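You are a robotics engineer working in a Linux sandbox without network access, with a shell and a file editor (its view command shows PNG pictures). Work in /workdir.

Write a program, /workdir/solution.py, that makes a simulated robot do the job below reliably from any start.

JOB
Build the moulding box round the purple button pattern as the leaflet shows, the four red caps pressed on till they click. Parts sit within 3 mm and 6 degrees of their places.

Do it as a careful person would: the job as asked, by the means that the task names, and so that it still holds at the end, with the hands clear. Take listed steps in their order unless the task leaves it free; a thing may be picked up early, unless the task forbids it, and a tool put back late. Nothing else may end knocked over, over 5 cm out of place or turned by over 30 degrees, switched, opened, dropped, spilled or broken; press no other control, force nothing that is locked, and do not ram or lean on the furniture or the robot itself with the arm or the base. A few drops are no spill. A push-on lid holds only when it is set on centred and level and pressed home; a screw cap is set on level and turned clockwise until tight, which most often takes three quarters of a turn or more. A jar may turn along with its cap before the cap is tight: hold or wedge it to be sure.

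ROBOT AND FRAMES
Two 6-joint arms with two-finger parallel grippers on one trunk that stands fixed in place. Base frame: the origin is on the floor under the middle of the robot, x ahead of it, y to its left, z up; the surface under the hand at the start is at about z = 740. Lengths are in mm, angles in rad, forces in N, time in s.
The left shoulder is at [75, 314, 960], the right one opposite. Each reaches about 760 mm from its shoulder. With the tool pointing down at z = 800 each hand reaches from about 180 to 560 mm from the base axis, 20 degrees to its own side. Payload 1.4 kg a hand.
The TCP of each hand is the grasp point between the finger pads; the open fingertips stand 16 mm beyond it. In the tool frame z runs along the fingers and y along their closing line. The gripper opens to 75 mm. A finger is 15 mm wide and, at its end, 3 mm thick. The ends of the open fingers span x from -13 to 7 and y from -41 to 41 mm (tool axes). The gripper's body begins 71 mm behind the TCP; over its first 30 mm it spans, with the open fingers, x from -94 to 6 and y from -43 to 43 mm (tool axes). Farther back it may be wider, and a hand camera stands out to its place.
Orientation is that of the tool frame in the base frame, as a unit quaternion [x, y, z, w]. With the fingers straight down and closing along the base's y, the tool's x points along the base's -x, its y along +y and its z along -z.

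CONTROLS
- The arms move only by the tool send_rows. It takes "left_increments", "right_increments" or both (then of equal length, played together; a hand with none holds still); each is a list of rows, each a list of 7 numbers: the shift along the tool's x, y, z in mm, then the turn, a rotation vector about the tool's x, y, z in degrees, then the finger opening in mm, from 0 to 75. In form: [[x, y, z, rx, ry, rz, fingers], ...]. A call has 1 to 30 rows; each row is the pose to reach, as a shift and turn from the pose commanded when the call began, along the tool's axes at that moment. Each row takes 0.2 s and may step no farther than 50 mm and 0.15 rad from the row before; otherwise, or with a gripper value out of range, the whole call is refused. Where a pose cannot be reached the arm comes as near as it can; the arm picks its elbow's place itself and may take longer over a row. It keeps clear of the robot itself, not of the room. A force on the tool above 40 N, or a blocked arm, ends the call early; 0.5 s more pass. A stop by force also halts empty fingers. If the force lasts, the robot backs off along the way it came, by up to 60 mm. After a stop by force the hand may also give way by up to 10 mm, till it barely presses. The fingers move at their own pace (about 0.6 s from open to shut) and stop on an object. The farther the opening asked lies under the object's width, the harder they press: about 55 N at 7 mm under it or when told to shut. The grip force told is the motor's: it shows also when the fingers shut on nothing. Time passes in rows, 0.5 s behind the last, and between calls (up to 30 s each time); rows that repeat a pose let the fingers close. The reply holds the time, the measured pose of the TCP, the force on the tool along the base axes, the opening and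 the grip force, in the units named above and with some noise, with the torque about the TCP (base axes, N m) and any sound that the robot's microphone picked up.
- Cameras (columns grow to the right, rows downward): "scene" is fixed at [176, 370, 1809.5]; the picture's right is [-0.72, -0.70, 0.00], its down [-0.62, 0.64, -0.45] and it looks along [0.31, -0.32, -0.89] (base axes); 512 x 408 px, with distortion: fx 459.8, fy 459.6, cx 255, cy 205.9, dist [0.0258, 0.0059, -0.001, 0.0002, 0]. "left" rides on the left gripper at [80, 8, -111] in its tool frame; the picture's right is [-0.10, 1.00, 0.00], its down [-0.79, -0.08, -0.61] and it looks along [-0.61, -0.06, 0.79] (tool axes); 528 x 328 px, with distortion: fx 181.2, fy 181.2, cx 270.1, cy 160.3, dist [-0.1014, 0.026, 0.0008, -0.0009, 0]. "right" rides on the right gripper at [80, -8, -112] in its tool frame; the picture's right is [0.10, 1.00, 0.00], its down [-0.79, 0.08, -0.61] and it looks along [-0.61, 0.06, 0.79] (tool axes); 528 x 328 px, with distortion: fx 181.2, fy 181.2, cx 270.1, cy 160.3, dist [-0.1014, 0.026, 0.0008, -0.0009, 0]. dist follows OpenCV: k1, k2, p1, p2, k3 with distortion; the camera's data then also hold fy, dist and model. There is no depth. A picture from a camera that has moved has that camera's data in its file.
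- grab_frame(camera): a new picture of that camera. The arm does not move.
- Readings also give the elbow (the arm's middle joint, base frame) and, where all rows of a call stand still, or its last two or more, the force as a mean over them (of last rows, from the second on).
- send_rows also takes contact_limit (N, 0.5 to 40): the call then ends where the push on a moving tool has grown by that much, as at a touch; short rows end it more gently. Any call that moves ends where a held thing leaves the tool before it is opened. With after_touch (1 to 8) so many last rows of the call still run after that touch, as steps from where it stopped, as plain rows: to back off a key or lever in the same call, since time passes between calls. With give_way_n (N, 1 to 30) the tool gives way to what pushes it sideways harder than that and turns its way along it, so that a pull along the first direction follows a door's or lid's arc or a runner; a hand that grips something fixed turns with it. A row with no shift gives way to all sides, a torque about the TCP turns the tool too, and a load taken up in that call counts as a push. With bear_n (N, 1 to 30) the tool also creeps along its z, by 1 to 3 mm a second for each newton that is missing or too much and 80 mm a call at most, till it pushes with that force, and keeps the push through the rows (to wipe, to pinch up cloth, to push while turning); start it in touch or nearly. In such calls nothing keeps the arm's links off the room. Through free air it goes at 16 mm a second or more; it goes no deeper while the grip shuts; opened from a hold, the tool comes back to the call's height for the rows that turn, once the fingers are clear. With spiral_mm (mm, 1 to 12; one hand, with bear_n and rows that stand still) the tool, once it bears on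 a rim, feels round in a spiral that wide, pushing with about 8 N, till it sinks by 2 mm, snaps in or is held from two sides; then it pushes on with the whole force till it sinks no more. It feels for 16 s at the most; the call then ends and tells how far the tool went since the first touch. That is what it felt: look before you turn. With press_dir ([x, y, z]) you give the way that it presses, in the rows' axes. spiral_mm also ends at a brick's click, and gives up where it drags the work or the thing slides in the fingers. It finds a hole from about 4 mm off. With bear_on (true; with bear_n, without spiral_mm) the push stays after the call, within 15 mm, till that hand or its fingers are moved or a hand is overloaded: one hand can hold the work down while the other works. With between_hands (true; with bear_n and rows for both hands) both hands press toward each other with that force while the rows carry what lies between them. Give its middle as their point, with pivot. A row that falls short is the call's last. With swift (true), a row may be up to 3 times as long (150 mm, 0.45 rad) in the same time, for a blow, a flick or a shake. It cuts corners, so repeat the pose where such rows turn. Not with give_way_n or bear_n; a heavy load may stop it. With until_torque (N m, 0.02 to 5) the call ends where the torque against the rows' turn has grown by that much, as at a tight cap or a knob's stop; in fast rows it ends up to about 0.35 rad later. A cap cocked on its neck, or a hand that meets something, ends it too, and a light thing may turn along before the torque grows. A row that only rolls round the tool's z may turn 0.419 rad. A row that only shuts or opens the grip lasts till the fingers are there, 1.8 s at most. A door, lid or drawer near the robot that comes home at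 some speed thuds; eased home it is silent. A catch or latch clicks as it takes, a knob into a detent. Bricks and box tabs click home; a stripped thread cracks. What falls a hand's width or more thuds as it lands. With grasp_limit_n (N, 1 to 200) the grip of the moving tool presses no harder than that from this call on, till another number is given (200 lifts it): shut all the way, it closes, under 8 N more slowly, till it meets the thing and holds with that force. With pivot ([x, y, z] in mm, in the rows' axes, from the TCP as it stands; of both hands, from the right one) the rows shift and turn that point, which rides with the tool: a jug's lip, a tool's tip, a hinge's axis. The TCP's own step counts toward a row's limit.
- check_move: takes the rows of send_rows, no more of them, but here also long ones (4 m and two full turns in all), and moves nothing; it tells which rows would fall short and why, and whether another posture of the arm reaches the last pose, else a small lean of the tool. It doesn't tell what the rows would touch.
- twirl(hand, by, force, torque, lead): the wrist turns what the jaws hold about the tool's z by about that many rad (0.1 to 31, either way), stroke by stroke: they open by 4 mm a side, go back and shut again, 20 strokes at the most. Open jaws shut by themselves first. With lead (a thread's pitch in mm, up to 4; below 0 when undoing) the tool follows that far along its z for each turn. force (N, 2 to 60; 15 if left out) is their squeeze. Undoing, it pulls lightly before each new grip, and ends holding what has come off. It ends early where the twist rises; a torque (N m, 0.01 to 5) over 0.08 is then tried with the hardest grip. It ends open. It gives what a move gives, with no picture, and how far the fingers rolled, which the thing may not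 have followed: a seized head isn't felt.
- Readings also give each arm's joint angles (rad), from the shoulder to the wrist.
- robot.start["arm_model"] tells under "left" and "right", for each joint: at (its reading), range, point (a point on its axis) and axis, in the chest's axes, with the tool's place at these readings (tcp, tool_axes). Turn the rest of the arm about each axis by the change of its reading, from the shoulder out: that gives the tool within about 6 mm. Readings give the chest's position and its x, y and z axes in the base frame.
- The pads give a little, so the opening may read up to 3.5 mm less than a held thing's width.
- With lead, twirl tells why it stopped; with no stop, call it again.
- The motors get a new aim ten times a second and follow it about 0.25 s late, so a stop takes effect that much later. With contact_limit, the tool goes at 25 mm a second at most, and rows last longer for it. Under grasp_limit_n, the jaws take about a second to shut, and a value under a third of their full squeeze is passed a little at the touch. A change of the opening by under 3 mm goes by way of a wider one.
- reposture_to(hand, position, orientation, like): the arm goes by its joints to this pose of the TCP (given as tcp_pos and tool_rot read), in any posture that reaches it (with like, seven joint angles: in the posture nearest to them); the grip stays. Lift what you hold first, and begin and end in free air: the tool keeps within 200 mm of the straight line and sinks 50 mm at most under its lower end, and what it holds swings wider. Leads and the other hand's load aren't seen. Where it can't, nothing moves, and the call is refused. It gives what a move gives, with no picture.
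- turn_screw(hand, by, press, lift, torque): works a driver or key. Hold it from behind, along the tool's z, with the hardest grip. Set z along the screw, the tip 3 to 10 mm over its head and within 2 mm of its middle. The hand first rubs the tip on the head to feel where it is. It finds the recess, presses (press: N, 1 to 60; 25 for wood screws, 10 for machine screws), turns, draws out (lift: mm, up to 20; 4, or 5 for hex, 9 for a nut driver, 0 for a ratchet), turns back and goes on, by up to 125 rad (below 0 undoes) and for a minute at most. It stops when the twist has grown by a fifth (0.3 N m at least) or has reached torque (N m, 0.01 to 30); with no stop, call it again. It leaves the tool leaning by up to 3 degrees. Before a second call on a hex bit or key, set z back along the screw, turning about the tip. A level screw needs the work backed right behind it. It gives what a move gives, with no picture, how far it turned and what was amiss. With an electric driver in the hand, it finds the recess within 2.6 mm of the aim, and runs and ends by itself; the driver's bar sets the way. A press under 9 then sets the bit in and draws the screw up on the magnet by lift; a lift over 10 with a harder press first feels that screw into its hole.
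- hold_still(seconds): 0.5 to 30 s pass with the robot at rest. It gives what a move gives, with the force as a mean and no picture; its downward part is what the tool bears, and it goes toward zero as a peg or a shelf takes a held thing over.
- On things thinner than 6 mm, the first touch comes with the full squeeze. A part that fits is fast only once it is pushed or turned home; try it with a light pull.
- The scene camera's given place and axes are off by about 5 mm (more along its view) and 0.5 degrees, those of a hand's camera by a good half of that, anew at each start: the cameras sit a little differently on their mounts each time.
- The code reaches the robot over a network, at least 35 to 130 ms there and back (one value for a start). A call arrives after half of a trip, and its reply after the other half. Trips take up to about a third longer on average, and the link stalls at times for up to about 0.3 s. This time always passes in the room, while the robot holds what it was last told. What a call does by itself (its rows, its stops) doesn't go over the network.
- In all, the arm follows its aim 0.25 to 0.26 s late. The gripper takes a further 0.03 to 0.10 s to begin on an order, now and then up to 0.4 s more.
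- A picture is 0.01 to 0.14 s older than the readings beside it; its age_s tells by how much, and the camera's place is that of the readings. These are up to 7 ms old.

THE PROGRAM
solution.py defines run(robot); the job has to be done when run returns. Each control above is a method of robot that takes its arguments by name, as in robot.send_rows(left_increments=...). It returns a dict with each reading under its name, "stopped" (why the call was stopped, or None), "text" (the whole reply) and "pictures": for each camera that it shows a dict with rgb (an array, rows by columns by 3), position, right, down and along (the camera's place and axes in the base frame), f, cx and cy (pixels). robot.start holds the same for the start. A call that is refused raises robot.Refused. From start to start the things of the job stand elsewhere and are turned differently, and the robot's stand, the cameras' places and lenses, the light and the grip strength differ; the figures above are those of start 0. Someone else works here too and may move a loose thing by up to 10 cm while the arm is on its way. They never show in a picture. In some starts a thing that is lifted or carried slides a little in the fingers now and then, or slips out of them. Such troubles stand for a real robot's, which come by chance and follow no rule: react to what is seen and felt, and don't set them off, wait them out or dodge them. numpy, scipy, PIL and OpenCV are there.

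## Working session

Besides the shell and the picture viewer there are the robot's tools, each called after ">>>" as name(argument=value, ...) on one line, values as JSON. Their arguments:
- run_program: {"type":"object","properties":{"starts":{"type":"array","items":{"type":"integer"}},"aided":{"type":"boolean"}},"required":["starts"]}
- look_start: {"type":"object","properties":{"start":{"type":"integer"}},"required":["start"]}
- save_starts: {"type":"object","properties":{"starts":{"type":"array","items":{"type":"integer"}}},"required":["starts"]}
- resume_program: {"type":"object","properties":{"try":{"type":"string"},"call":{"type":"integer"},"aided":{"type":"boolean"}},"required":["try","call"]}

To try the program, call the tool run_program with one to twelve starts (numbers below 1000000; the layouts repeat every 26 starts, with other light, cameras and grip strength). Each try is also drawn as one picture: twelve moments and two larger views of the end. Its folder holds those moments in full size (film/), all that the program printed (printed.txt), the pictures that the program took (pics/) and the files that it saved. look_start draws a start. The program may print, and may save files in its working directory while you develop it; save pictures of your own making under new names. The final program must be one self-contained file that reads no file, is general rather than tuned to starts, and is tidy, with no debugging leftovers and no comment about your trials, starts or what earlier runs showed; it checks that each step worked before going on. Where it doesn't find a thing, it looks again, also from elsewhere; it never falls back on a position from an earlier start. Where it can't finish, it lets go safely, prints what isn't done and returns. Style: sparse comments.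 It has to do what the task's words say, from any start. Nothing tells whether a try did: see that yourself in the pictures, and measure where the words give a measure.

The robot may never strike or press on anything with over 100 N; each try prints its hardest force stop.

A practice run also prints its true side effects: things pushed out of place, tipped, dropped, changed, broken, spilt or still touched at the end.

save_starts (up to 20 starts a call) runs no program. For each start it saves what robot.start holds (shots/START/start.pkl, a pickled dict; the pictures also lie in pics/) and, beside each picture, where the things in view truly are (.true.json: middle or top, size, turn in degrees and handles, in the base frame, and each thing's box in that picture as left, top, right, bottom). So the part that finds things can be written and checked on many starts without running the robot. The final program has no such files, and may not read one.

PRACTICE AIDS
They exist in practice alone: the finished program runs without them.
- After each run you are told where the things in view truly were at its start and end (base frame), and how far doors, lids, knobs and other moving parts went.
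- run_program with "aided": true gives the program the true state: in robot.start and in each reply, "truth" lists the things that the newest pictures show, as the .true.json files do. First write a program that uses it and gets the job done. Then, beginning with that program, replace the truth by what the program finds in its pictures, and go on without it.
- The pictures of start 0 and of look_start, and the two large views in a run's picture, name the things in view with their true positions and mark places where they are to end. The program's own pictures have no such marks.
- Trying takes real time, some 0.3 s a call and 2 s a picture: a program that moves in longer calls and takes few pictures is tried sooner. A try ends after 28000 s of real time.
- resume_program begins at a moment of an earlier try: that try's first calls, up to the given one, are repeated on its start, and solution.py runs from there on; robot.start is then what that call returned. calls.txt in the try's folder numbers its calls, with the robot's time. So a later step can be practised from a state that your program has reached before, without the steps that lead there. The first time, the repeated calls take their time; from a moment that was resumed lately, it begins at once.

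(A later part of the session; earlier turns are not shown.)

```bash
cd /workdir; cat src/4_vision.py src/x_log.py
```

```text
# ---------------------------------------------------------------- pictures

CHROMA_TESTS = {
    "red": lambda warm, tint: (tint > 0.5) & (warm > 1.1),
    "green": lambda warm, tint: (tint < -0.45) & (warm < 0.75),
    "yellow": lambda warm, tint: (warm - 3 * tint > 1.6) & (warm > 0.75) & (tint < 0.05),
    "blue": lambda warm, tint: (warm < -0.12) & (tint < 0.25) & (tint > -0.4),
    "purple": lambda warm, tint: (tint > 0.3) & (warm < 0.5),
    "grey": lambda warm, tint: (np.abs(warm - 0.06) < 0.25) & (np.abs(tint) < 0.2),
    "board": lambda warm, tint: (np.abs(warm - 0.7) < 0.3) & (np.abs(tint) < 0.2),
}
WIDE, NARROW = (12, 10, 8, 6, 5), (5, 4, 3, 2.5, 2)
RNG = np.random.default_rng(0)


def features(rgb):
    """Log brightness and two chroma channels."""
    rgb = np.asarray(rgb, np.float32)
    r, g, b = rgb[..., 0], rgb[..., 1], rgb[..., 2]
    total = r + g + b + 36
    return np.stack([np.log(total), 6 * (r - g) / total, 6 * (b - (r + g) / 2) / total], -1)


def sample(image, uv):
    grid = np.asarray(uv, np.float32).reshape(len(uv), -1, 2)
    values = cv2.remap(image, grid, None, cv2.INTER_LINEAR, borderMode=cv2.BORDER_REPLICATE)
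    return values.reshape(uv.shape[:-1] + image.shape[2:])


class Picture:
    """One camera frame. Its pose has x to the right, y down and z along the view."""

    def __init__(self, data, balance=(1, 1, 1)):
        self.raw = np.asarray(data["rgb"], np.float32)
        self.rebalance(balance)
        self.size = np.array(self.raw.shape[1::-1])
        self.focal = np.array([data["f"], data.get("fy", data["f"])], float)
        self.centre = np.array([data["cx"], data["cy"]], float)
        self.dist = np.array(data.get("dist", np.zeros(5)), float)
        axes = Rotation.from_matrix(np.array([data["right"], data["down"], data["along"]]).T).as_matrix()
        self.read = frame(data["position"], axes)
        self.pose, self.robot, self.fitted = self.read.copy(), [], False

    def rebalance(self, balance):
        self.rgb = self.raw * np.float32(balance)
        self.features = features(self.rgb)
        chroma = cv2.GaussianBlur(self.features, (0, 0), 0.6)[..., 1:]
        self.warm, self.tint = chroma @ np.float32([0.53, -0.85]), chroma @ np.float32([0.85, 0.53])

    def coloured(self, colour):
        """1 where the picture has that colour, else 0."""
        return np.float32(CHROMA_TESTS[colour](self.warm, self.tint))

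    def grid(self, step):
        u, v = (np.arange(0, n, step) + (step - 1) / 2 for n in self.size)
        return np.stack(np.meshgrid(u, v), -1)

    def stuff(self, bodies, step=4):
        """What the model shows at each pixel; -1 for nothing."""
        uv = self.grid(step)
        _, body, stuff, _ = cast(self.pose[:3, 3], self.rays(uv.reshape(-1, 2)), bodies)
        coarse = np.where(body < 0, -1, stuff).reshape(uv.shape[:2])
        return coarse.repeat(step, 0).repeat(step, 1)[:self.size[1], :self.size[0]]

    def bend(self, xy):
        k1, k2, p1, p2, k3 = self.dist
        x, y = xy[..., 0], xy[..., 1]
        r2 = x * x + y * y
        radial = 1 + r2 * (k1 + r2 * (k2 + r2 * k3))
        return np.stack([x * radial + 2 * p1 * x * y + p2 * (r2 + 2 * x * x),
                         y * radial + 2 * p2 * x * y + p1 * (r2 + 2 * y * y)], -1)

    def pixels(self, points):
        local = apply(inverse(self.pose), points)
        xy = np.clip(local[..., :2] / np.maximum(local[..., 2:], 1.0), -3, 3)
        return np.where(local[..., 2:] > 15, self.bend(xy) * self.focal + self.centre, -1e4)

    def slopes(self, points):
        """Change of each point's pixel with its position."""
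        return np.stack([self.pixels(points + 0.05 * a) - self.pixels(points - 0.05 * a) for a in np.eye(3)], -1) * 10

    def rays(self, uv):
        goal = np.clip((np.asarray(uv, float) - self.centre) / self.focal, -1.8, 1.8)
        xy = goal.copy()
        for _ in range(9):
            xy += (goal - self.bend(xy)) * 0.9
        return unit(np.concatenate([xy, np.ones_like(xy[..., :1])], -1)) @ self.pose[:3, :3].T

    def inside(self, uv, margin=3):
        return ((uv > margin) & (uv < self.size - 1 - margin)).all(-1)

    def on_level(self, uv, z):
        rays, eye = self.rays(uv), self.pose[:3, 3]
        return eye + rays * ((z - eye[2]) / np.minimum(rays[..., 2], -1e-3))[..., None]


def cast(eye, rays, bodies):
    """Distance, body, stuff and normal of each ray's first hit; body -1 where there is none."""
    n = len(rays)
    depth, body, stuff, normal = np.full(n, np.inf), np.full(n, -1), np.zeros(n, int), np.tile(Z, (n, 1))
    for i, b in enumerate(bodies):
        R = b.pose[:3, :3]
        d, which, facing = b.shape.cast((eye - b.pose[:3, 3]) @ R, rays @ R)
        hit = d < depth
        depth[hit], body[hit], stuff[hit], normal[hit] = d[hit], i, b.shape.stuffs[which[hit]], facing[hit] @ R.T
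    return depth, body, stuff, normal


class Edges:
    """Points on the model's visible edges, with the colour step that the picture should show there."""

    def __init__(self, picture, bodies, spacing=3.0):
        eye = picture.pose[:3, 3]
        ends, body, solid, pitch = [], [], [], []
        for i, b in enumerate(bodies):
            if b.marked:
                lines, owner = b.shape.outline(apply(inverse(b.pose), eye))
                ends.append(apply(b.pose, lines))
                body.append(np.full(len(lines), i))
                solid.append(owner)
                pitch.append(np.clip(b.shape.radii[owner] / 50, 0.6, 2.5) * spacing)
        ends, body, solid, pitch = (np.concatenate(a) for a in (ends, body, solid, pitch))
        line, share = self.spread(picture, ends, pitch)
        points = ends[line, 0] + (ends[line, 1] - ends[line, 0]) * share[:, None]
        uv = picture.pixels(points)
        keep = picture.inside(uv) & (np.linalg.norm(points - eye, axis=1) > 50)
        keep[keep] = cast(eye, unit(points[keep] - eye), bodies)[0] > np.linalg.norm(points[keep] - eye, axis=1) - 0.6
        line, self.points, self.uv = line[keep], points[keep], uv[keep]
        self.body, self.solid = body[line], solid[line]
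        self.slopes = picture.slopes(self.points)
        self.tangent = unit(np.einsum("nij,nj->ni", self.slopes, ends[line, 1] - ends[line, 0]))
        self.normal = self.tangent[:, ::-1] * [1, -1]
        self.describe(picture, bodies)

    @staticmethod
    def spread(picture, ends, pitch):
        """Shares along the lines that lie about evenly spaced in the picture."""
        cuts = np.ceil(np.linalg.norm(ends[:, 1] - ends[:, 0], axis=1) / 25).astype(int)
        line = np.repeat(np.arange(len(ends)), cuts)
        start = (np.arange(len(line)) - np.repeat(np.cumsum(cuts) - cuts, cuts)) / cuts[line]
        a, b = (picture.pixels(ends[line, 0] + (ends[line, 1] - ends[line, 0]) * s[:, None])
                for s in (start, start + 1 / cuts[line]))
        shown = picture.inside(a, -60) & picture.inside(b, -60)
        length = np.where(shown, np.linalg.norm(b - a, axis=1) / pitch[line], 0)
        total = np.cumsum(length)
        marks = np.arange(0.5, total[-1], 1.0) if len(total) else np.zeros(0)
        piece = np.searchsorted(total, marks)
        return line[piece], start[piece] + (1 - (total[piece] - marks) / length[piece]) / cuts[line[piece]]

    def describe(self, picture, bodies):
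        probes = self.uv[:, None] + self.normal[:, None] * np.array([-0.5, 0.5, -1.8, 1.8])[:, None]
        rays = picture.rays(probes.reshape(-1, 2))
        _, body, stuff, normal = cast(picture.pose[:3, 3], rays, bodies)
        glare = ((stuff == STUFF.index("red")) & (normal[:, 2] > 0.5) & (rays[:, 2] > -0.27)).reshape(-1, 4).any(1)
        shade = np.where(stuff == STUFF.index("paper"), 1, 0.58 + 0.42 * np.clip(normal[:, 2], -0.4, 1))
        look = features(PALETTE[stuff] * shade[:, None]).reshape(-1, 4, 3)
        body, stuff = body.reshape(-1, 4), stuff.reshape(-1, 4)
        self.step = look[:, 1] - look[:, 0]
        self.contrast = np.linalg.norm(self.step, axis=1)
        plain = np.linalg.norm(look[:, 2:] - look[:, :2], axis=2).max(1) < 0.5 * self.contrast
        on_hand = (stuff[:, :2] == STUFF.index("finger")).all(1)
        certain = (body[:, :2] >= 0).all(1) | (np.linalg.norm(self.step[:, 1:], axis=1) > 0.8)
        self.select(plain & (self.contrast > 0.25) & certain & ~on_hand & ~glare)

    def select(self, keep):
        for name, value in list(vars(self).items()):
            setattr(self, name, value[keep])

    def motion(self, about):
        """Change of each pixel as the point is nudged about a centre: n x 2 x 6."""
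        arm = self.points - about
        return np.concatenate([self.slopes, np.cross(arm[:, None], self.slopes)], -1)

    def across(self, picture, offsets):
        """The picture's colours along each normal."""
        line = self.uv[:, None] + self.normal[:, None] * offsets[:, None]
        return sum(sample(picture.rgb, line + t * self.tangent[:, None]) for t in (-0.7, 0, 0.7)) / 3

    def supported(self, picture):
        """Which points lie on some edge of the picture; glossy faces take on any colour."""
        look = features(self.across(picture, np.arange(-2.5, 2.6, 0.5)))
        rise = np.linalg.norm(look[:, 4:] - look[:, :-4], axis=2)
        return rise[:, 1:-1].max(1) > np.maximum(rise[:, [0, -1]].max(1), 0.12)

    def find(self, picture, reach):
        """Offsets along the normals to the picture's edges, and whether there is one."""
        s = np.arange(-reach - 2.5, reach + 2.6, 0.5)
        rgb = self.across(picture, s)
        look = features(rgb)
        rise = (look[:, 4:] - look[:, :-4]) @ (self.step / self.contrast[:, None] ** 2)[:, :, None]
        rise = rise[:, 3:-3, 0]
        score = np.minimum(rise, 0.6 + 0.1 * rise) * np.exp(-0.5 * (s[5:-5] / (1.2 * reach)) ** 2)
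        rows, k = np.arange(len(rgb)), score.argmax(1)
        found = rise[rows, k] > 0.22
        window = rgb[rows[:, None], k[:, None] + np.arange(11)]
        change = window[:, 8:10].mean(1) - window[:, 1:3].mean(1)
        change -= 0.5 * change.mean(1, keepdims=True)
        slope = np.einsum("nkc,nc->nk", window[:, 2:] - window[:, :-2], unit(change))
        slope = np.maximum(slope - 0.35 * slope[:, 2:7].max(1, keepdims=True), 0) + 1e-9
        bloom = 0.35 * np.clip(look[rows, k + 9, 0] - look[rows, k + 1, 0], -1.6, 1.6)
        return s[k + 5] + slope @ np.arange(-2, 2.1, 0.5) / slope.sum(1) + bloom, found


def search(picture, edges, about, spread, blurs, hidden, tries=400):
    """The nudge of the edges, within the given covariance, that lays them best on the picture."""
    some = RNG.permutation(len(edges.uv))[:320]
    arm, normal = (edges.points[some] - about).astype(np.float32), edges.normal[some].astype(np.float32)
    step = (edges.step[some] / edges.contrast[some, None] ** 2).astype(np.float32)
    root, view = np.linalg.cholesky(spread + 1e-12 * np.eye(6)), picture.pose[:3, :3]
    draws = RNG.normal(size=(3 * tries, 6))
    draws[0] = 0
    for blur in blurs:
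        image = cv2.GaussianBlur(picture.features, (0, 0), blur * 0.7)
        image[hidden] = np.nan
        nudges = draws @ root.T
        R = (view.T @ Rotation.from_rotvec(nudges[:, 3:]).as_matrix()).astype(np.float32)
        t = ((about + nudges[:, :3] - picture.pose[:3, 3]) @ view).astype(np.float32)
        local = arm @ R.transpose(0, 2, 1) + t[:, None]
        uv = picture.bend(local[..., :2] / np.maximum(local[..., 2:], 10)) * np.float32(picture.focal)
        uv += np.float32(picture.centre)
        rise = ((sample(image, uv + normal * blur) - sample(image, uv - normal * blur)) * step).sum(-1)
        rise = np.where(picture.inside(uv, 1) & np.isfinite(rise), np.clip(rise, -0.2, 0.7), 0.12)
        score = rise.mean(1) - 0.002 * (draws ** 2).sum(1)
        elite = draws[np.argsort(-score)[:tries // 20]]
        jitter = np.cov(elite.T) * 0.5 + 0.002 * np.eye(6)
        parents = elite[(RNG.random(tries) ** 2 * len(elite)).astype(int)]
        draws = np.vstack([elite[:5], parents + RNG.multivariate_normal(np.zeros(6), jitter, tries)])
    return root @ elite[0]


def robust_step(design, offsets, found, information, pull, scale, noise=0.8):
    """Robust least squares with a prior that pulls the step toward pull."""
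    step = np.zeros(design.shape[1])
    for width in (2 * scale, 1.4 * scale, scale, scale):
        weight = found / (1 + ((offsets - design @ step) / width) ** 2) ** 2 / noise ** 2
        total = design.T @ (design * weight[:, None]) + information
        step = np.linalg.solve(total, design.T @ (weight * offsets) + information @ pull)
    return step, total, offsets - design @ step


class Fit:
    """The motion that lays bodies' edges on pictures. Each view is (picture, moving bodies, still bodies)."""

    def __init__(self, views, about, spread, reaches=(3, 2), searches=()):
        self.views, self.about, self.nudge, self.spread = views, about, np.zeros(6), spread
        self.quality, self.closeness, self.count, self.agreeing = 0.0, 0.0, 0, [np.zeros(0, bool)] * len(views)
        for k, blurs in enumerate(searches):
            picture = views[-1][0]
            edges = self.edges(*views[-1], 4)
            if len(edges.uv) >= 12:
                hidden = cv2.dilate(np.uint8(picture.stuff(picture.robot) >= 0), np.ones((7, 7))) > 0
                self.advance(search(picture, edges, about + self.nudge[:3], spread / 8 ** k, blurs, hidden))
        for reach in reaches:
            rows = [self.rows(view, reach) for view in views]
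            design, offsets, found = (np.concatenate(column) for column in zip(*rows))
            if len(offsets) < 8:
                return
            step, total, rest = robust_step(design, offsets, found, np.linalg.inv(spread), -self.nudge, 0.4 * reach)
            self.advance(step)
            agreeing = found & (np.abs(rest) < 1)
            self.spread, self.count, self.quality = np.linalg.inv(total), len(offsets), float(agreeing.mean())
            self.closeness = float(np.mean(found * np.exp(-(rest / 0.7) ** 2)))
            self.agreeing = np.split(agreeing, np.cumsum([len(row[1]) for row in rows])[:-1])

    @property
    def motion(self):
        return pivoted(self.about, self.nudge)

    @property
    def shares(self):
        """For each view, the share of its points that agree with the fit."""
        return [float(points.mean()) if len(points) >= 12 else 0.0 for points in self.agreeing]

    def outline(self):
        """The edge points in the last view, and which of them lie on some edge of its picture."""
        edges = self.edges(*self.views[-1], 2)
        return edges.uv, edges.supported(self.views[-1][0]) if len(edges.uv) >= 12 else np.zeros(len(edges.uv), bool)

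    @property
    def support(self):
        return float(self.outline[1].sum() / max(len(self.outline[1]), 1))

    def refutes(self, other):
        """Whether the picture clearly bears out this fit and not the other, where their outlines differ."""
        (uv, supported), (other_uv, other_supported) = self.outline, other.outline
        far = np.linalg.norm(uv[:, None] - other_uv, axis=2) > 2.2
        mine, others = supported[far.all(1)], other_supported[far.all(0)]
        note('  refutes', len(mine), mine.mean() if len(mine) else 0., len(others), others.mean() if len(others) else 0.)  #dbg
        return min(len(mine), len(others)) >= 10 and mine.mean() > max(others.mean() + 0.35, 0.6)

    def advance(self, step):
        self.nudge = np.r_[self.nudge[:3] + step[:3], rotvec(rotation(step[3:]) @ rotation(self.nudge[3:]))]

    def edges(self, picture, moving, still, spacing):
        return Edges(picture, [body.moved(self.motion) for body in moving] + still, spacing)

    def rows(self, view, reach):
        edges = self.edges(*view, 3 if len(view[1]) > 1 else 2)
        if not len(edges.uv):
            return np.zeros((0, 6)), np.zeros(0), np.zeros(0, bool)
        design = np.einsum("ni,nij->nj", edges.normal, edges.motion(self.about + self.nudge[:3]))
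        return design, *edges.find(view[0], reach)


def relief_evidence(picture, pose):
    """How much better the pattern's relief shows at this pose than turned end for end."""
    ends = np.array([(a, b) for ring in RELIEF for a, b in zip(ring, ring[1:] + ring[:1]) if math.dist(a, b) > 10], float)
    lines = ends[:, :1] + (ends[:, 1:] - ends[:, :1]) * np.linspace(0.15, 0.85, 9)[:, None]
    offsets, normals = np.linspace(-2.5, 2.5, 9), unit(ends[:, 1] - ends[:, 0])[:, ::-1] * [1, -1]
    flat = lines[:, :, None] + normals[:, None, None] * offsets[:, None]
    contrasts, shown, eye = [], True, picture.pose[:3, 3]
    for sign in (1, -1):
        points = apply(pose, np.concatenate([sign * flat, 17 + 0 * flat[..., :1]], -1))
        middles = points[:, :, 4].reshape(-1, 3)
        clear = np.isinf(cast(eye, unit(middles - eye), picture.robot)[0]) & picture.inside(picture.pixels(middles))
        shown &= clear.reshape(len(ends), -1).mean(1) > 0.7
        light = np.median(sample(picture.features, picture.pixels(points))[..., 0], axis=1)
        contrasts.append(np.sqrt(np.ptp(light - np.outer(light @ offsets, offsets) / (2 * offsets @ offsets), axis=1)))
    return (contrasts[0] - contrasts[1])[shown].sum()


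class Patch:
    """The piece of a picture round a place, as evidence for or against a part's silhouette there."""

    CELLS = 72

    def __init__(self, picture, kind, place, others):
        self.picture, self.kind = picture, kind
        eye, middle = picture.pose[:3, 3], picture.pixels(place)
        half = min(np.linalg.norm(picture.slopes(place), 2) * (1.3 * kind.radius + 14), 260)
        self.corner, self.step = middle - half, 2 * half / self.CELLS
        uv = self.corner + self.step * np.stack(np.meshgrid(*[np.arange(self.CELLS)] * 2), -1)
        rays = picture.rays(uv.reshape(-1, 2))
        depth, body, stuff, _ = cast(eye, rays, others + picture.robot)
        height = eye[2] + rays[:, 2] * np.minimum(depth, 1e4)
        hidden = (depth < norm(place - eye)) & (height > max(place[2] - kind.middle[2] + 2, 2))
        stuff = np.where(body < 0, -1, stuff).reshape(uv.shape[:2])
        vote = 2 * sample(picture.coloured(kind.colour), uv) - 1
        alike = [kind.colour, "paper"] + (["post", "steel", "plate", "finger", "table"] if kind.colour == "grey" else [])
        doubtful = cv2.dilate(np.uint8(np.isin(stuff, [STUFF.index(s) for s in alike])), np.ones((3, 3))) > 0
        vote[doubtful] = np.minimum(vote[doubtful], 0)
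        table = stuff == STUFF.index("table")
        if kind.colour == "grey" and table.any():
            light = sample(picture.features, uv)[..., 0]
            vote[table] += np.clip((np.median(light[table]) - light[table] - 0.08) * 4, -0.3, 0.3)
        vote[(hidden.reshape(vote.shape) & (vote < 0)) | ~picture.inside(uv, 0)] = 0
        self.vote = np.float32(vote)

    def silhouettes(self, poses):
        outlines = [np.int32(16 * np.clip((self.picture.pixels(placed(poses, s.corners)) - self.corner) / self.step,
                                          -500, 500)) for s in self.kind.shape.solids if s.marked]
        for hulls in zip(*outlines):
            canvas = np.zeros(self.vote.shape, np.uint8)
            for hull in hulls:
                cv2.fillConvexPoly(canvas, cv2.convexHull(hull), 1, cv2.LINE_8, 4)
            yield canvas

    def scores(self, poses):
        return np.array([np.vdot(self.vote, canvas) for canvas in self.silhouettes(poses)])

    def tally(self, pose):
        """Shares of the silhouette that speak for the part and against it."""
        votes = self.vote[next(self.silhouettes(pose[None])) > 0]
        return np.array([np.maximum(votes, 0).sum(), np.maximum(-votes, 0).sum()]) / max(len(votes), 1)


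import pickle, time, traceback
np.set_printoptions(precision=2, suppress=True, linewidth=220)
class Tap:
    """Development only: records every call."""
    def __init__(self, robot):
        self.inner, self.start, self.Refused, self.log, self.calls = robot, robot.start, robot.Refused, [('start', {}, robot.start)], 0
        self.file = open('trace.txt', 'w'); self.t = 0; self.truth = robot.start.get('truth'); self.kept = {}
    def __getattr__(self, name):
        if name.startswith('__'): raise AttributeError(name)
        def call(**kw):
            if self.calls > BUDGET: raise KeyboardInterrupt('budget')
            r = getattr(self.inner, name)(**kw); self.log.append((name, kw, r)); self.calls += 1
            self.t = r.get('time_s', self.t)
            if name == 'grab_frame': self.truth = r.get('truth')
            extra = [l for l in r['text'].split('\n') if not l.startswith(('left_', 'right_', 'left joints', 'right joints', 'time_s', 'chest', 'truth', 'stops so far')) and name != 'grab_frame']
            if extra: note('TEXT', ' | '.join(extra)[:400])
            return r
        return call
    def __reduce__(self): return (str, ('tap',))
TAP = None; BUDGET = 950
def note(*a):
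    if TAP: print(f'[{TAP.calls} {TAP.t:.0f}s]', *[f'{x:.2f}' if isinstance(x, float) else x for x in a], file=TAP.file, flush=True)
def keep(picture, arm, bench):
    if TAP: TAP.kept[TAP.calls] = dict(pose=picture.pose, side=arm and arm.side, tool=arm and picture.pose @ inverse(arm.mount), opening=arm and arm.opening, q=arm and arm.q, balance=arm and arm.balance,
        held=arm and arm.held and (arm.held.kind.name, arm.in_hand), parts=[(p.kind.name, p.pose, p.seat is not None) for p in bench.parts])
def logged(f):
    def run(robot):
        global TAP
        TAP = Tap(robot)
        try: f(TAP)
        except BaseException:
            note(traceback.format_exc()); print(traceback.format_exc()[-600:])
        finally:
            pickle.dump((TAP.log, TAP.kept), open('log.pkl', 'wb')); print('cpu', round(time.process_time()), 'calls', TAP.calls)
    return run
def deg(v): return np.asarray(v) * [1, 1, 1, 57.3, 57.3, 57.3]
def _picture(data, balance, state):
    p = Picture.__new__(Picture); p.raw = np.float32(data); p.rebalance(balance); vars(p).update(state); return p
Picture.__reduce__ = lambda p: (_picture, (np.uint8(p.raw), p.rgb.sum((0, 1)) / p.raw.sum((0, 1)), {k: v for k, v in vars(p).items() if k not in ('raw', 'rgb', 'features', 'warm', 'tint')}))
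def _kind(name): return KINDS[name]
class _P(pickle.Pickler):
    def persistent_id(self, o): return 'robot' if isinstance(o, Tap) else ('kind', o.name) if isinstance(o, Kind) else ('cls', o.__name__) if (isinstance(o, type) or o is _picture) and globals().get(o.__name__) is o else ('cls', 'BOARD') if o is BOARD else ('cls', 'BASE') if o is BASE else ('shape', [k.name for k in KINDS.values() if k.shape is o][0]) if isinstance(o, Shape) and any(k.shape is o for k in KINDS.values()) else None
class _U(pickle.Unpickler):
    def persistent_load(self, i): return TAP if i == 'robot' else KINDS[i[1]] if i[0] == 'kind' else KINDS[i[1]].shape if i[0] == 'shape' else globals()[i[1]]
def checkpoint(job):
    fixture, job.bench.fixture = job.bench.fixture, None; k = sum(p.seat is not None for p in job.bench.parts)
    with open(f'state_{k}_{TAP.calls}.pkl', 'wb') as f: _P(f).dump(job)
    job.bench.fixture = fixture
def restore(path):
    job = _U(open(path, 'rb')).load(); job.bench.fixture = Ground([Body(BOARD), Body(BASE)])
    if TAP: TAP.calls = int(path.split('_')[-1][:-4]); open(f'first_{TAP.calls}', 'w')
    return job
```

```bash
cd /workdir; cat src/5_bench.py
```

```text
# ---------------------------------------------------------------- the bench

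class Part:
    """A part's pose, the pictures that have shown it there, and whether that is enough to grasp it by."""

    def __init__(self, kind, pose=None):
        self.kind, self.seat, self.relief = kind, None, 0.0
        self.put(pose)

    def put(self, pose):
        self.pose, self.sightings, self.sure = pose, [], False

    @property
    def middle(self):
        return apply(self.pose, self.kind.middle)

    def body(self, marked=False):
        return Body(self.kind.shape, self.pose, marked)


def varied(kind, pose, nudges):
    """The pose nudged about the part's middle in several ways."""
    motions = np.tile(np.eye(4), (len(nudges), 1, 1))
    middle = apply(pose, kind.middle)
    motions[:, :3, :3] = Rotation.from_rotvec(nudges[:, 3:]).as_matrix()
    motions[:, :3, 3] = middle + nudges[:, :3] - motions[:, :3, :3] @ middle
    return motions @ pose


def dropped(kind, poses, ground):
    poses = poses.copy()
    poses[..., 2, 3] += ground.lift(placed(poses, kind.points))
    return poses


def settled(kind, pose, ground):
    """The pose in which the part comes to rest if it may tip but not slide."""
    a = np.arange(16) * math.pi / 8
    tips = np.vstack([np.zeros(6), np.c_[np.zeros((16, 3)), np.cos(a), np.sin(a), 0 * a]])
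    for degrees in (5, 2, 0.7):
        for _ in range(9):
            options = dropped(kind, varied(kind, pose, tips * math.radians(degrees)), ground)
            best = np.argmin(options[:, 2, :3] @ kind.middle + options[:, 2, 3] + 0.01 * tips.any(1))
            pose = options[best]
            if best == 0:
                break
    up = pose[:3, np.abs(pose[2, :3]).argmax()]
    if angle(up, Z * up[2]) < 1.3:
        pose = dropped(kind, varied(kind, pose, np.r_[0, 0, 0, rotvec(swing(up, Z * up[2]))][None])[0], ground)
    return pose


def racked(kind, pose):
    """The pose squared up in the rack that the part stands in; None if it stands in none."""
    for (x, _), spin in itertools.product(RAILS, kind.spins) if kind.name in RACKS else ():
        rack = frame((x, np.clip(pose[1, 3], RACK_Y - 95, RACK_Y + 95), 0), turn(Z, 90)) @ spin
        if norm(gap(pose, rack)[:3]) < 5 and norm(gap(pose, rack)[3:]) < 0.2:
            return rack
    return None


def find_base(picture):
    """A rough frame of the base in the robot's, from the colours of the plate, the racked walls and the board."""
    light, board = picture.features[..., 0], picture.coloured("board")
    blue = np.clip((np.median(picture.warm) - picture.warm - 0.25) * 3, 0, 1)
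    white = np.clip((light - cv2.GaussianBlur(light, (0, 0), 25)) * 4, -1, 1)
    around = [(x, y, 0) for x in range(-180, 120, 30) for y in range(-350, 351, 50) if abs(x) > 100 or abs(y) > 110]
    clues = [(blue, 3.0, [(x, RACK_Y + y, 38) for x, _ in RAILS for y in range(-40, 41, 16)]),
             (white, 1.0, [(x, y, PLATE) for x in range(-75, 76, 25) for y in range(-90, 91, 30)]),
             (-white, 0.7, [(x, y, 55) for x, y in POSTS]), (board, 1.0, around)]
    places = np.array(list(itertools.product(range(360, 760, 10), range(-300, 301, 10), [BENCH_LEVEL])))
    images = [cv2.GaussianBlur(image, (0, 0), 2) for image, _, _ in clues]
    options = []
    for degrees in range(-24, 25, 6):
        score = np.full(len(places), -abs(degrees) / 200)
        for image, (_, weight, points) in zip(images, clues):
            uv = picture.pixels(places[:, None] + np.array(points) @ turn(Z, degrees).T)
            score += weight * (sample(image, uv) * picture.inside(uv)).mean(1)
        options.append((score.max(), degrees, score.argmax()))
    _, degrees, best = max(options)
    return frame(places[best], turn(Z, degrees))


class Bench:
    """What is known of the things on the bench."""

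    def __init__(self):
        counts = {"pattern": 1, "cone": 2, "cap": 4, "bridge": 1, "pin": 1}
        self.parts = [Part(KINDS[name]) for name, count in counts.items() for _ in range(count)]
        self.parts += [Part(KINDS[name], frame((x, RACK_Y, 0), turn(Z, 90))) for name in RACKS for x in RACKS[name]]
        self.fixture = Ground([Body(BOARD), Body(BASE)])

    def standing(self, *skip):
        return [part for part in self.parts if part.pose is not None and part not in skip]

    def bodies(self, *skip):
        return [Body(BOARD), Body(BASE)] + [part.body() for part in self.standing(*skip)]

    def ground(self, *skip):
        return Ground([part.body() for part in self.standing(*skip)], self.fixture)

    def register(self, picture, spread, base_only=False):
        """Fit the picture's camera to the board and the base."""
        bodies = self.bodies()
        bodies[0].marked, bodies[1].marked = not base_only, True
        doubt = 180 * math.sqrt(spread[3:, 3:].trace() + spread[:3, :3].trace() / max(picture.pose[2, 3], 150) ** 2)
        doubt *= picture.focal[0] / 180
        searches = (WIDE, NARROW) if doubt > 6 else (NARROW,) if doubt > 2.5 else ()
        return Fit([(picture, bodies, picture.robot)], picture.pose[:3, 3], spread, (4, 3, 2)[not searches:], searches)

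    def white_balance(self, picture, before):
        """Gains that give the board its known colour, if enough of it shows."""
        uv = picture.grid(16).reshape(-1, 2)
        _, body, stuff, _ = cast(picture.pose[:3, 3], picture.rays(uv), self.bodies() + picture.robot)
        seen = sample(picture.raw, uv)[(body >= 0) & (stuff == STUFF.index("board"))]
        seen = seen[(seen.max(1) < 250) & (seen.min(1) > 25)]
        if len(seen) < 25:
            return before
        gains = np.array(COLOURS["board"]) / np.median(seen / seen.sum(1, keepdims=True), axis=0)
        return gains / gains.mean()

    def patches(self, part, place, pictures):
        others = self.bodies(part)
        return [Patch(p, part.kind, place, others) for p in pictures if p.inside(p.pixels(place), -10)]

    def shows(self, picture, part):
        """Shares of the part's silhouette in which the picture has its colour, and has not."""
        return sum((patch.tally(part.pose) for patch in self.patches(part, part.middle, [picture])), np.zeros(2))

    def blobs(self, picture, kind):
        """Pixels in the middle of spots of a part's colour that nothing known accounts for."""
        bodies = self.bodies() + picture.robot
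        mask = np.uint8(picture.coloured(kind.colour))
        if kind.colour == "grey":
            stuff, light = picture.stuff(bodies), picture.features[..., 0]
            dark = np.uint8(light < cv2.medianBlur(np.uint8(light * 36), 51) / 36 - 0.12)
            board, table = (cv2.erode(np.uint8(stuff == STUFF.index(s)), np.ones((7, 7))) for s in ("board", "table"))
            mask = cv2.morphologyEx(mask & (board | table & dark), cv2.MORPH_OPEN, np.ones((3, 3)))
        _, labels, stats, _ = cv2.connectedComponentsWithStats(mask)
        for label in 1 + np.argsort(-stats[1:, 4])[:40]:
            uv = RNG.permutation(np.argwhere(labels == label))[:50, ::-1].astype(float)
            eye, rays = picture.pose[:3, 3], picture.rays(uv)
            depth, body, stuff, _ = cast(eye, rays, bodies)
            new = (body >= 0) & ~np.isin(stuff, [STUFF.index(s) for s in (kind.colour, "paper", "finger")])
            if new.mean() > 0.3:
                behind = np.median(eye + rays[new] * depth[new, None], axis=0)
                area = stats[label, 4] * new.mean() / np.linalg.norm(picture.slopes(behind), 2) ** 2
                if area > 0.2 * kind.radius ** 2 and behind[0] < 300 and abs(behind[1]) < 600:
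                    yield uv[new].mean(0), min(max(behind[2], 0), PLATE)

    def guesses(self, part, picture, uv, level, pictures):
        """The resting poses near a spot that match the silhouettes in all pictures, best first."""
        kind, ground = part.kind, self.ground(part)
        options = []
        for rest in kind.rests:
            height = -((kind.points - kind.middle) @ rest[2]).min()
            place = picture.on_level(uv, level + height)
            patches = self.patches(part, place, pictures)
            if not patches:
                continue
            spins = [0] if kind.round and abs(rest[2, 2]) > 0.9 else range(0, 360 if kind.round else 180, 15)
            poses = np.array([frame(place, turn(Z, a) @ rest) @ frame(-kind.middle) for a in spins])
            for rounds in range(7):
                poses = dropped(kind, poses, ground)
                poses = poses[np.argsort(-sum(patch.scores(poses) for patch in patches))[:3]]
                if rounds in (2, 4):
                    poses = np.array([settled(kind, pose, ground) for pose in poses])
                sigma = np.array([1, 1, 0, 0, 0, 0.7 / kind.radius]) * kind.radius / 3 * 0.6 ** rounds
                poses = np.vstack([varied(kind, pose, np.vstack([np.zeros(6), RNG.normal(size=(14, 6)) * sigma]))
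                                   for pose in poses])
            pose = settled(kind, poses[0], ground)
            tallies = np.array([patch.tally(pose) for patch in patches])
            matches = tallies[:, 0].max() > 0.2 and tallies[:, 0].sum() > 2.5 * tallies[:, 1].sum()
            score = sum(patch.scores(pose[None])[0] for patch in patches)
            options.append((matches * max(score, 0) * (1.15 if rest[2, 2] > 0.9 else 1), len(options), pose))
        best = max(options, default=[0])[0]
        poses = [pose for score, k, pose in sorted(options, reverse=True) if best > 0 and (score > 0.7 * best or k == 0)]
        lying = [pose for pose in poses if kind.round and abs(pose[2, 2]) < 0.5][:1]
        return poses + [settled(kind, varied(kind, pose, math.pi * np.eye(6)[5:])[0], ground) for pose in lying]

    def discover(self, pictures):
        """Look in these pictures for the parts whose places aren't known."""
        found = {}
        for picture, kind in itertools.product(pictures, KINDS.values()):
            missing = [part for part in self.parts if part.kind is kind and part.pose is None]
            for uv, level in self.blobs(picture, kind) if missing else ():
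                poses = self.guesses(missing[0], picture, uv, level, pictures)
                if poses:
                    part = missing.pop(0)
                    part.put(poses[0])
                    part.relief, found[part] = 0.0, poses
                    note('found', kind.name, part.middle, angle(poses[0][:3, 2], Z))  #dbg
                    if not missing:
                        break
        for part, poses in found.items():
            self.identify(part, poses, pictures)

    def sighting(self, part, picture):
        """A picture with all else that stands in it."""
        return picture, self.bodies(part) + picture.robot

    def measure(self, part, sightings, spread, searches=()):
        """Fit the part's edges; its pose is taken over if they agree."""
        fit = Fit([(picture, [part.body(True)], others) for picture, others in sightings], part.middle, spread,
                  (4, 3, 2), searches)
        if fit.quality > 0.5:
            before, part.pose = part.pose, fit.motion @ part.pose
            if part.kind.round:
                part.pose[:3, :3] = swing(before[:3, 2], part.pose[:3, 2]) @ before[:3, :3]
        return fit

    def measure_resting(self, part, sightings, doubt, searches=()):
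        """Fit a loose part in a pose in which it can rest."""
        rack = racked(part.kind, part.pose)
        if rack is not None:
            part.pose = rack
            return self.measure(part, sightings, spread_of((0.8, 1.5 * doubt, 0.3), (0.3, 1, 0.6)), searches)
        fit = self.measure(part, sightings, spread_of((doubt, doubt, 0.6), (2, 2, 2 * doubt)), searches)
        rest = settled(part.kind, part.pose, self.ground(part))
        if fit.quality > 0.5 and angle(rest[:3, 2], part.pose[:3, 2]) < 5 and abs(rest[2, 3] - part.pose[2, 3]) < 3:
            part.pose, level = rest, np.abs(rest[2, :3]).max() > 0.9999
            fit = self.measure(part, sightings, spread_of((2, 2, 0.15 if level else 0.6), (0.3, 0.3, 3) if level else 2))
        return fit

    def identify(self, part, poses, pictures):
        """Of some guesses at a part's pose, take the one whose edges show best in the pictures."""
        part.put(poses[0])
        sightings = [self.sighting(part, p) for p in pictures if p.fitted and p.inside(p.pixels(part.middle), -10)]
        sightings = sorted(sightings, key=lambda s: len(Edges(s[0], [part.body(True)] + s[1]).uv))[-3:]
        options = []
        stages = [(3, (), True), (6, (WIDE, NARROW), True), (3, (NARROW, NARROW), False), (9, (WIDE, NARROW), True)]
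        for doubt, searches, resting in stages[:2 * len(sightings)]:
            for rank, pose in enumerate(poses):
                part.pose = pose
                if resting:
                    fit, odd = self.measure_resting(part, sightings, doubt, searches), 0.0
                else:
                    fit = self.measure(part, sightings, spread_of(doubt, 15), searches)
                    odd = 0.07 + 0.04 * abs(self.ground(part).lift(apply(part.pose, part.kind.points)))
                showing = [s for s, share in zip(sightings, fit.shares) if share > 0.55]
                merit = fit.closeness * bool(showing) - 0.01 * (rank + doubt) - 0.08 * (part.pose[2, 2] < 0.7) - odd
                options.append((merit, len(options), part.pose, showing))
                note('  identify', part.kind.name, doubt, merit, np.array(fit.shares), part.middle, angle(part.pose[:3, 2], Z))  #dbg
            if max(options)[0] > 0.62:
                break
        part.put(poses[0])
        if options and max(options)[0] > 0.35:
            merit, _, part.pose, part.sightings = max(options)
            part.sure = len(part.sightings) > 1 and merit > 0.55 and part.pose[2, 2] > 0.7

    def read_relief(self, part, picture):
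        """Turn the pattern end for end if its relief says so."""
        if part.kind.name == "pattern" and part.pose[2, 2] > 0.8:
            part.relief += relief_evidence(picture, part.pose)
            note('relief', part.relief)  #dbg
            if part.relief < 0:
                part.pose, part.relief = part.pose @ frame(R=turn(Z, 180)), -part.relief

    def locate(self, part, picture, doubt=5.0):
        """Measure a part anew, with the earlier pictures unless it has shifted since. False if it isn't there."""
        before, sighting, options = part.pose, self.sighting(part, picture), []
        for earlier, searches in [(part.sightings[-2:], ())] + [([], (WIDE, NARROW)[doubt < 3:])] * 3:
            part.pose = before
            share = self.measure_resting(part, earlier + [sighting], doubt, searches).shares[-1]
            options.append((share + 0.15 * (not searches), len(options), part.pose, earlier + [sighting]))
            note('locate', part.kind.name, len(earlier), share, deg(gap(part.pose, before)), part.middle, angle(part.pose[:3, 2], Z))  #dbg
            if max(options)[0] > 0.85:
                break
        if max(options)[0] > 0.68:
            part.pose, part.sightings = max(options)[2:]
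            self.read_relief(part, picture)
            return True
        part.pose = before
        pro, con = self.shows(picture, part)
        note('  colour', pro, con)  #dbg
        return bool(part.sightings) and con < max(0.15, pro / 3)

    def gone(self, part, pictures):
        pro, con = np.mean([self.shows(picture, part) for picture in pictures], axis=0)
        return con > 0.4 and con > 2 * pro

    def review(self, picture):
        """Check the loose parts against a new picture, and look in it for those that have been moved."""
        for part in self.standing():
            if part.seat is None and self.gone(part, [picture]):
                note('gone', part.kind.name, part.middle)  #dbg
                part.put(None)
        self.discover([picture])

    def reconsider(self, part, pictures):
        """Take a part's pose afresh from close pictures of the place where it was."""
        place, level = part.middle, apply(part.pose, part.kind.points)[:, 2].min()
        poses = self.guesses(part, pictures[0], pictures[0].pixels(place), level, pictures)
        if not self.gone(part, pictures):
            poses.append(part.pose)
        if poses:
            self.identify(part, poses, pictures)
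        else:
            part.put(None)
        self.discover(pictures)
```

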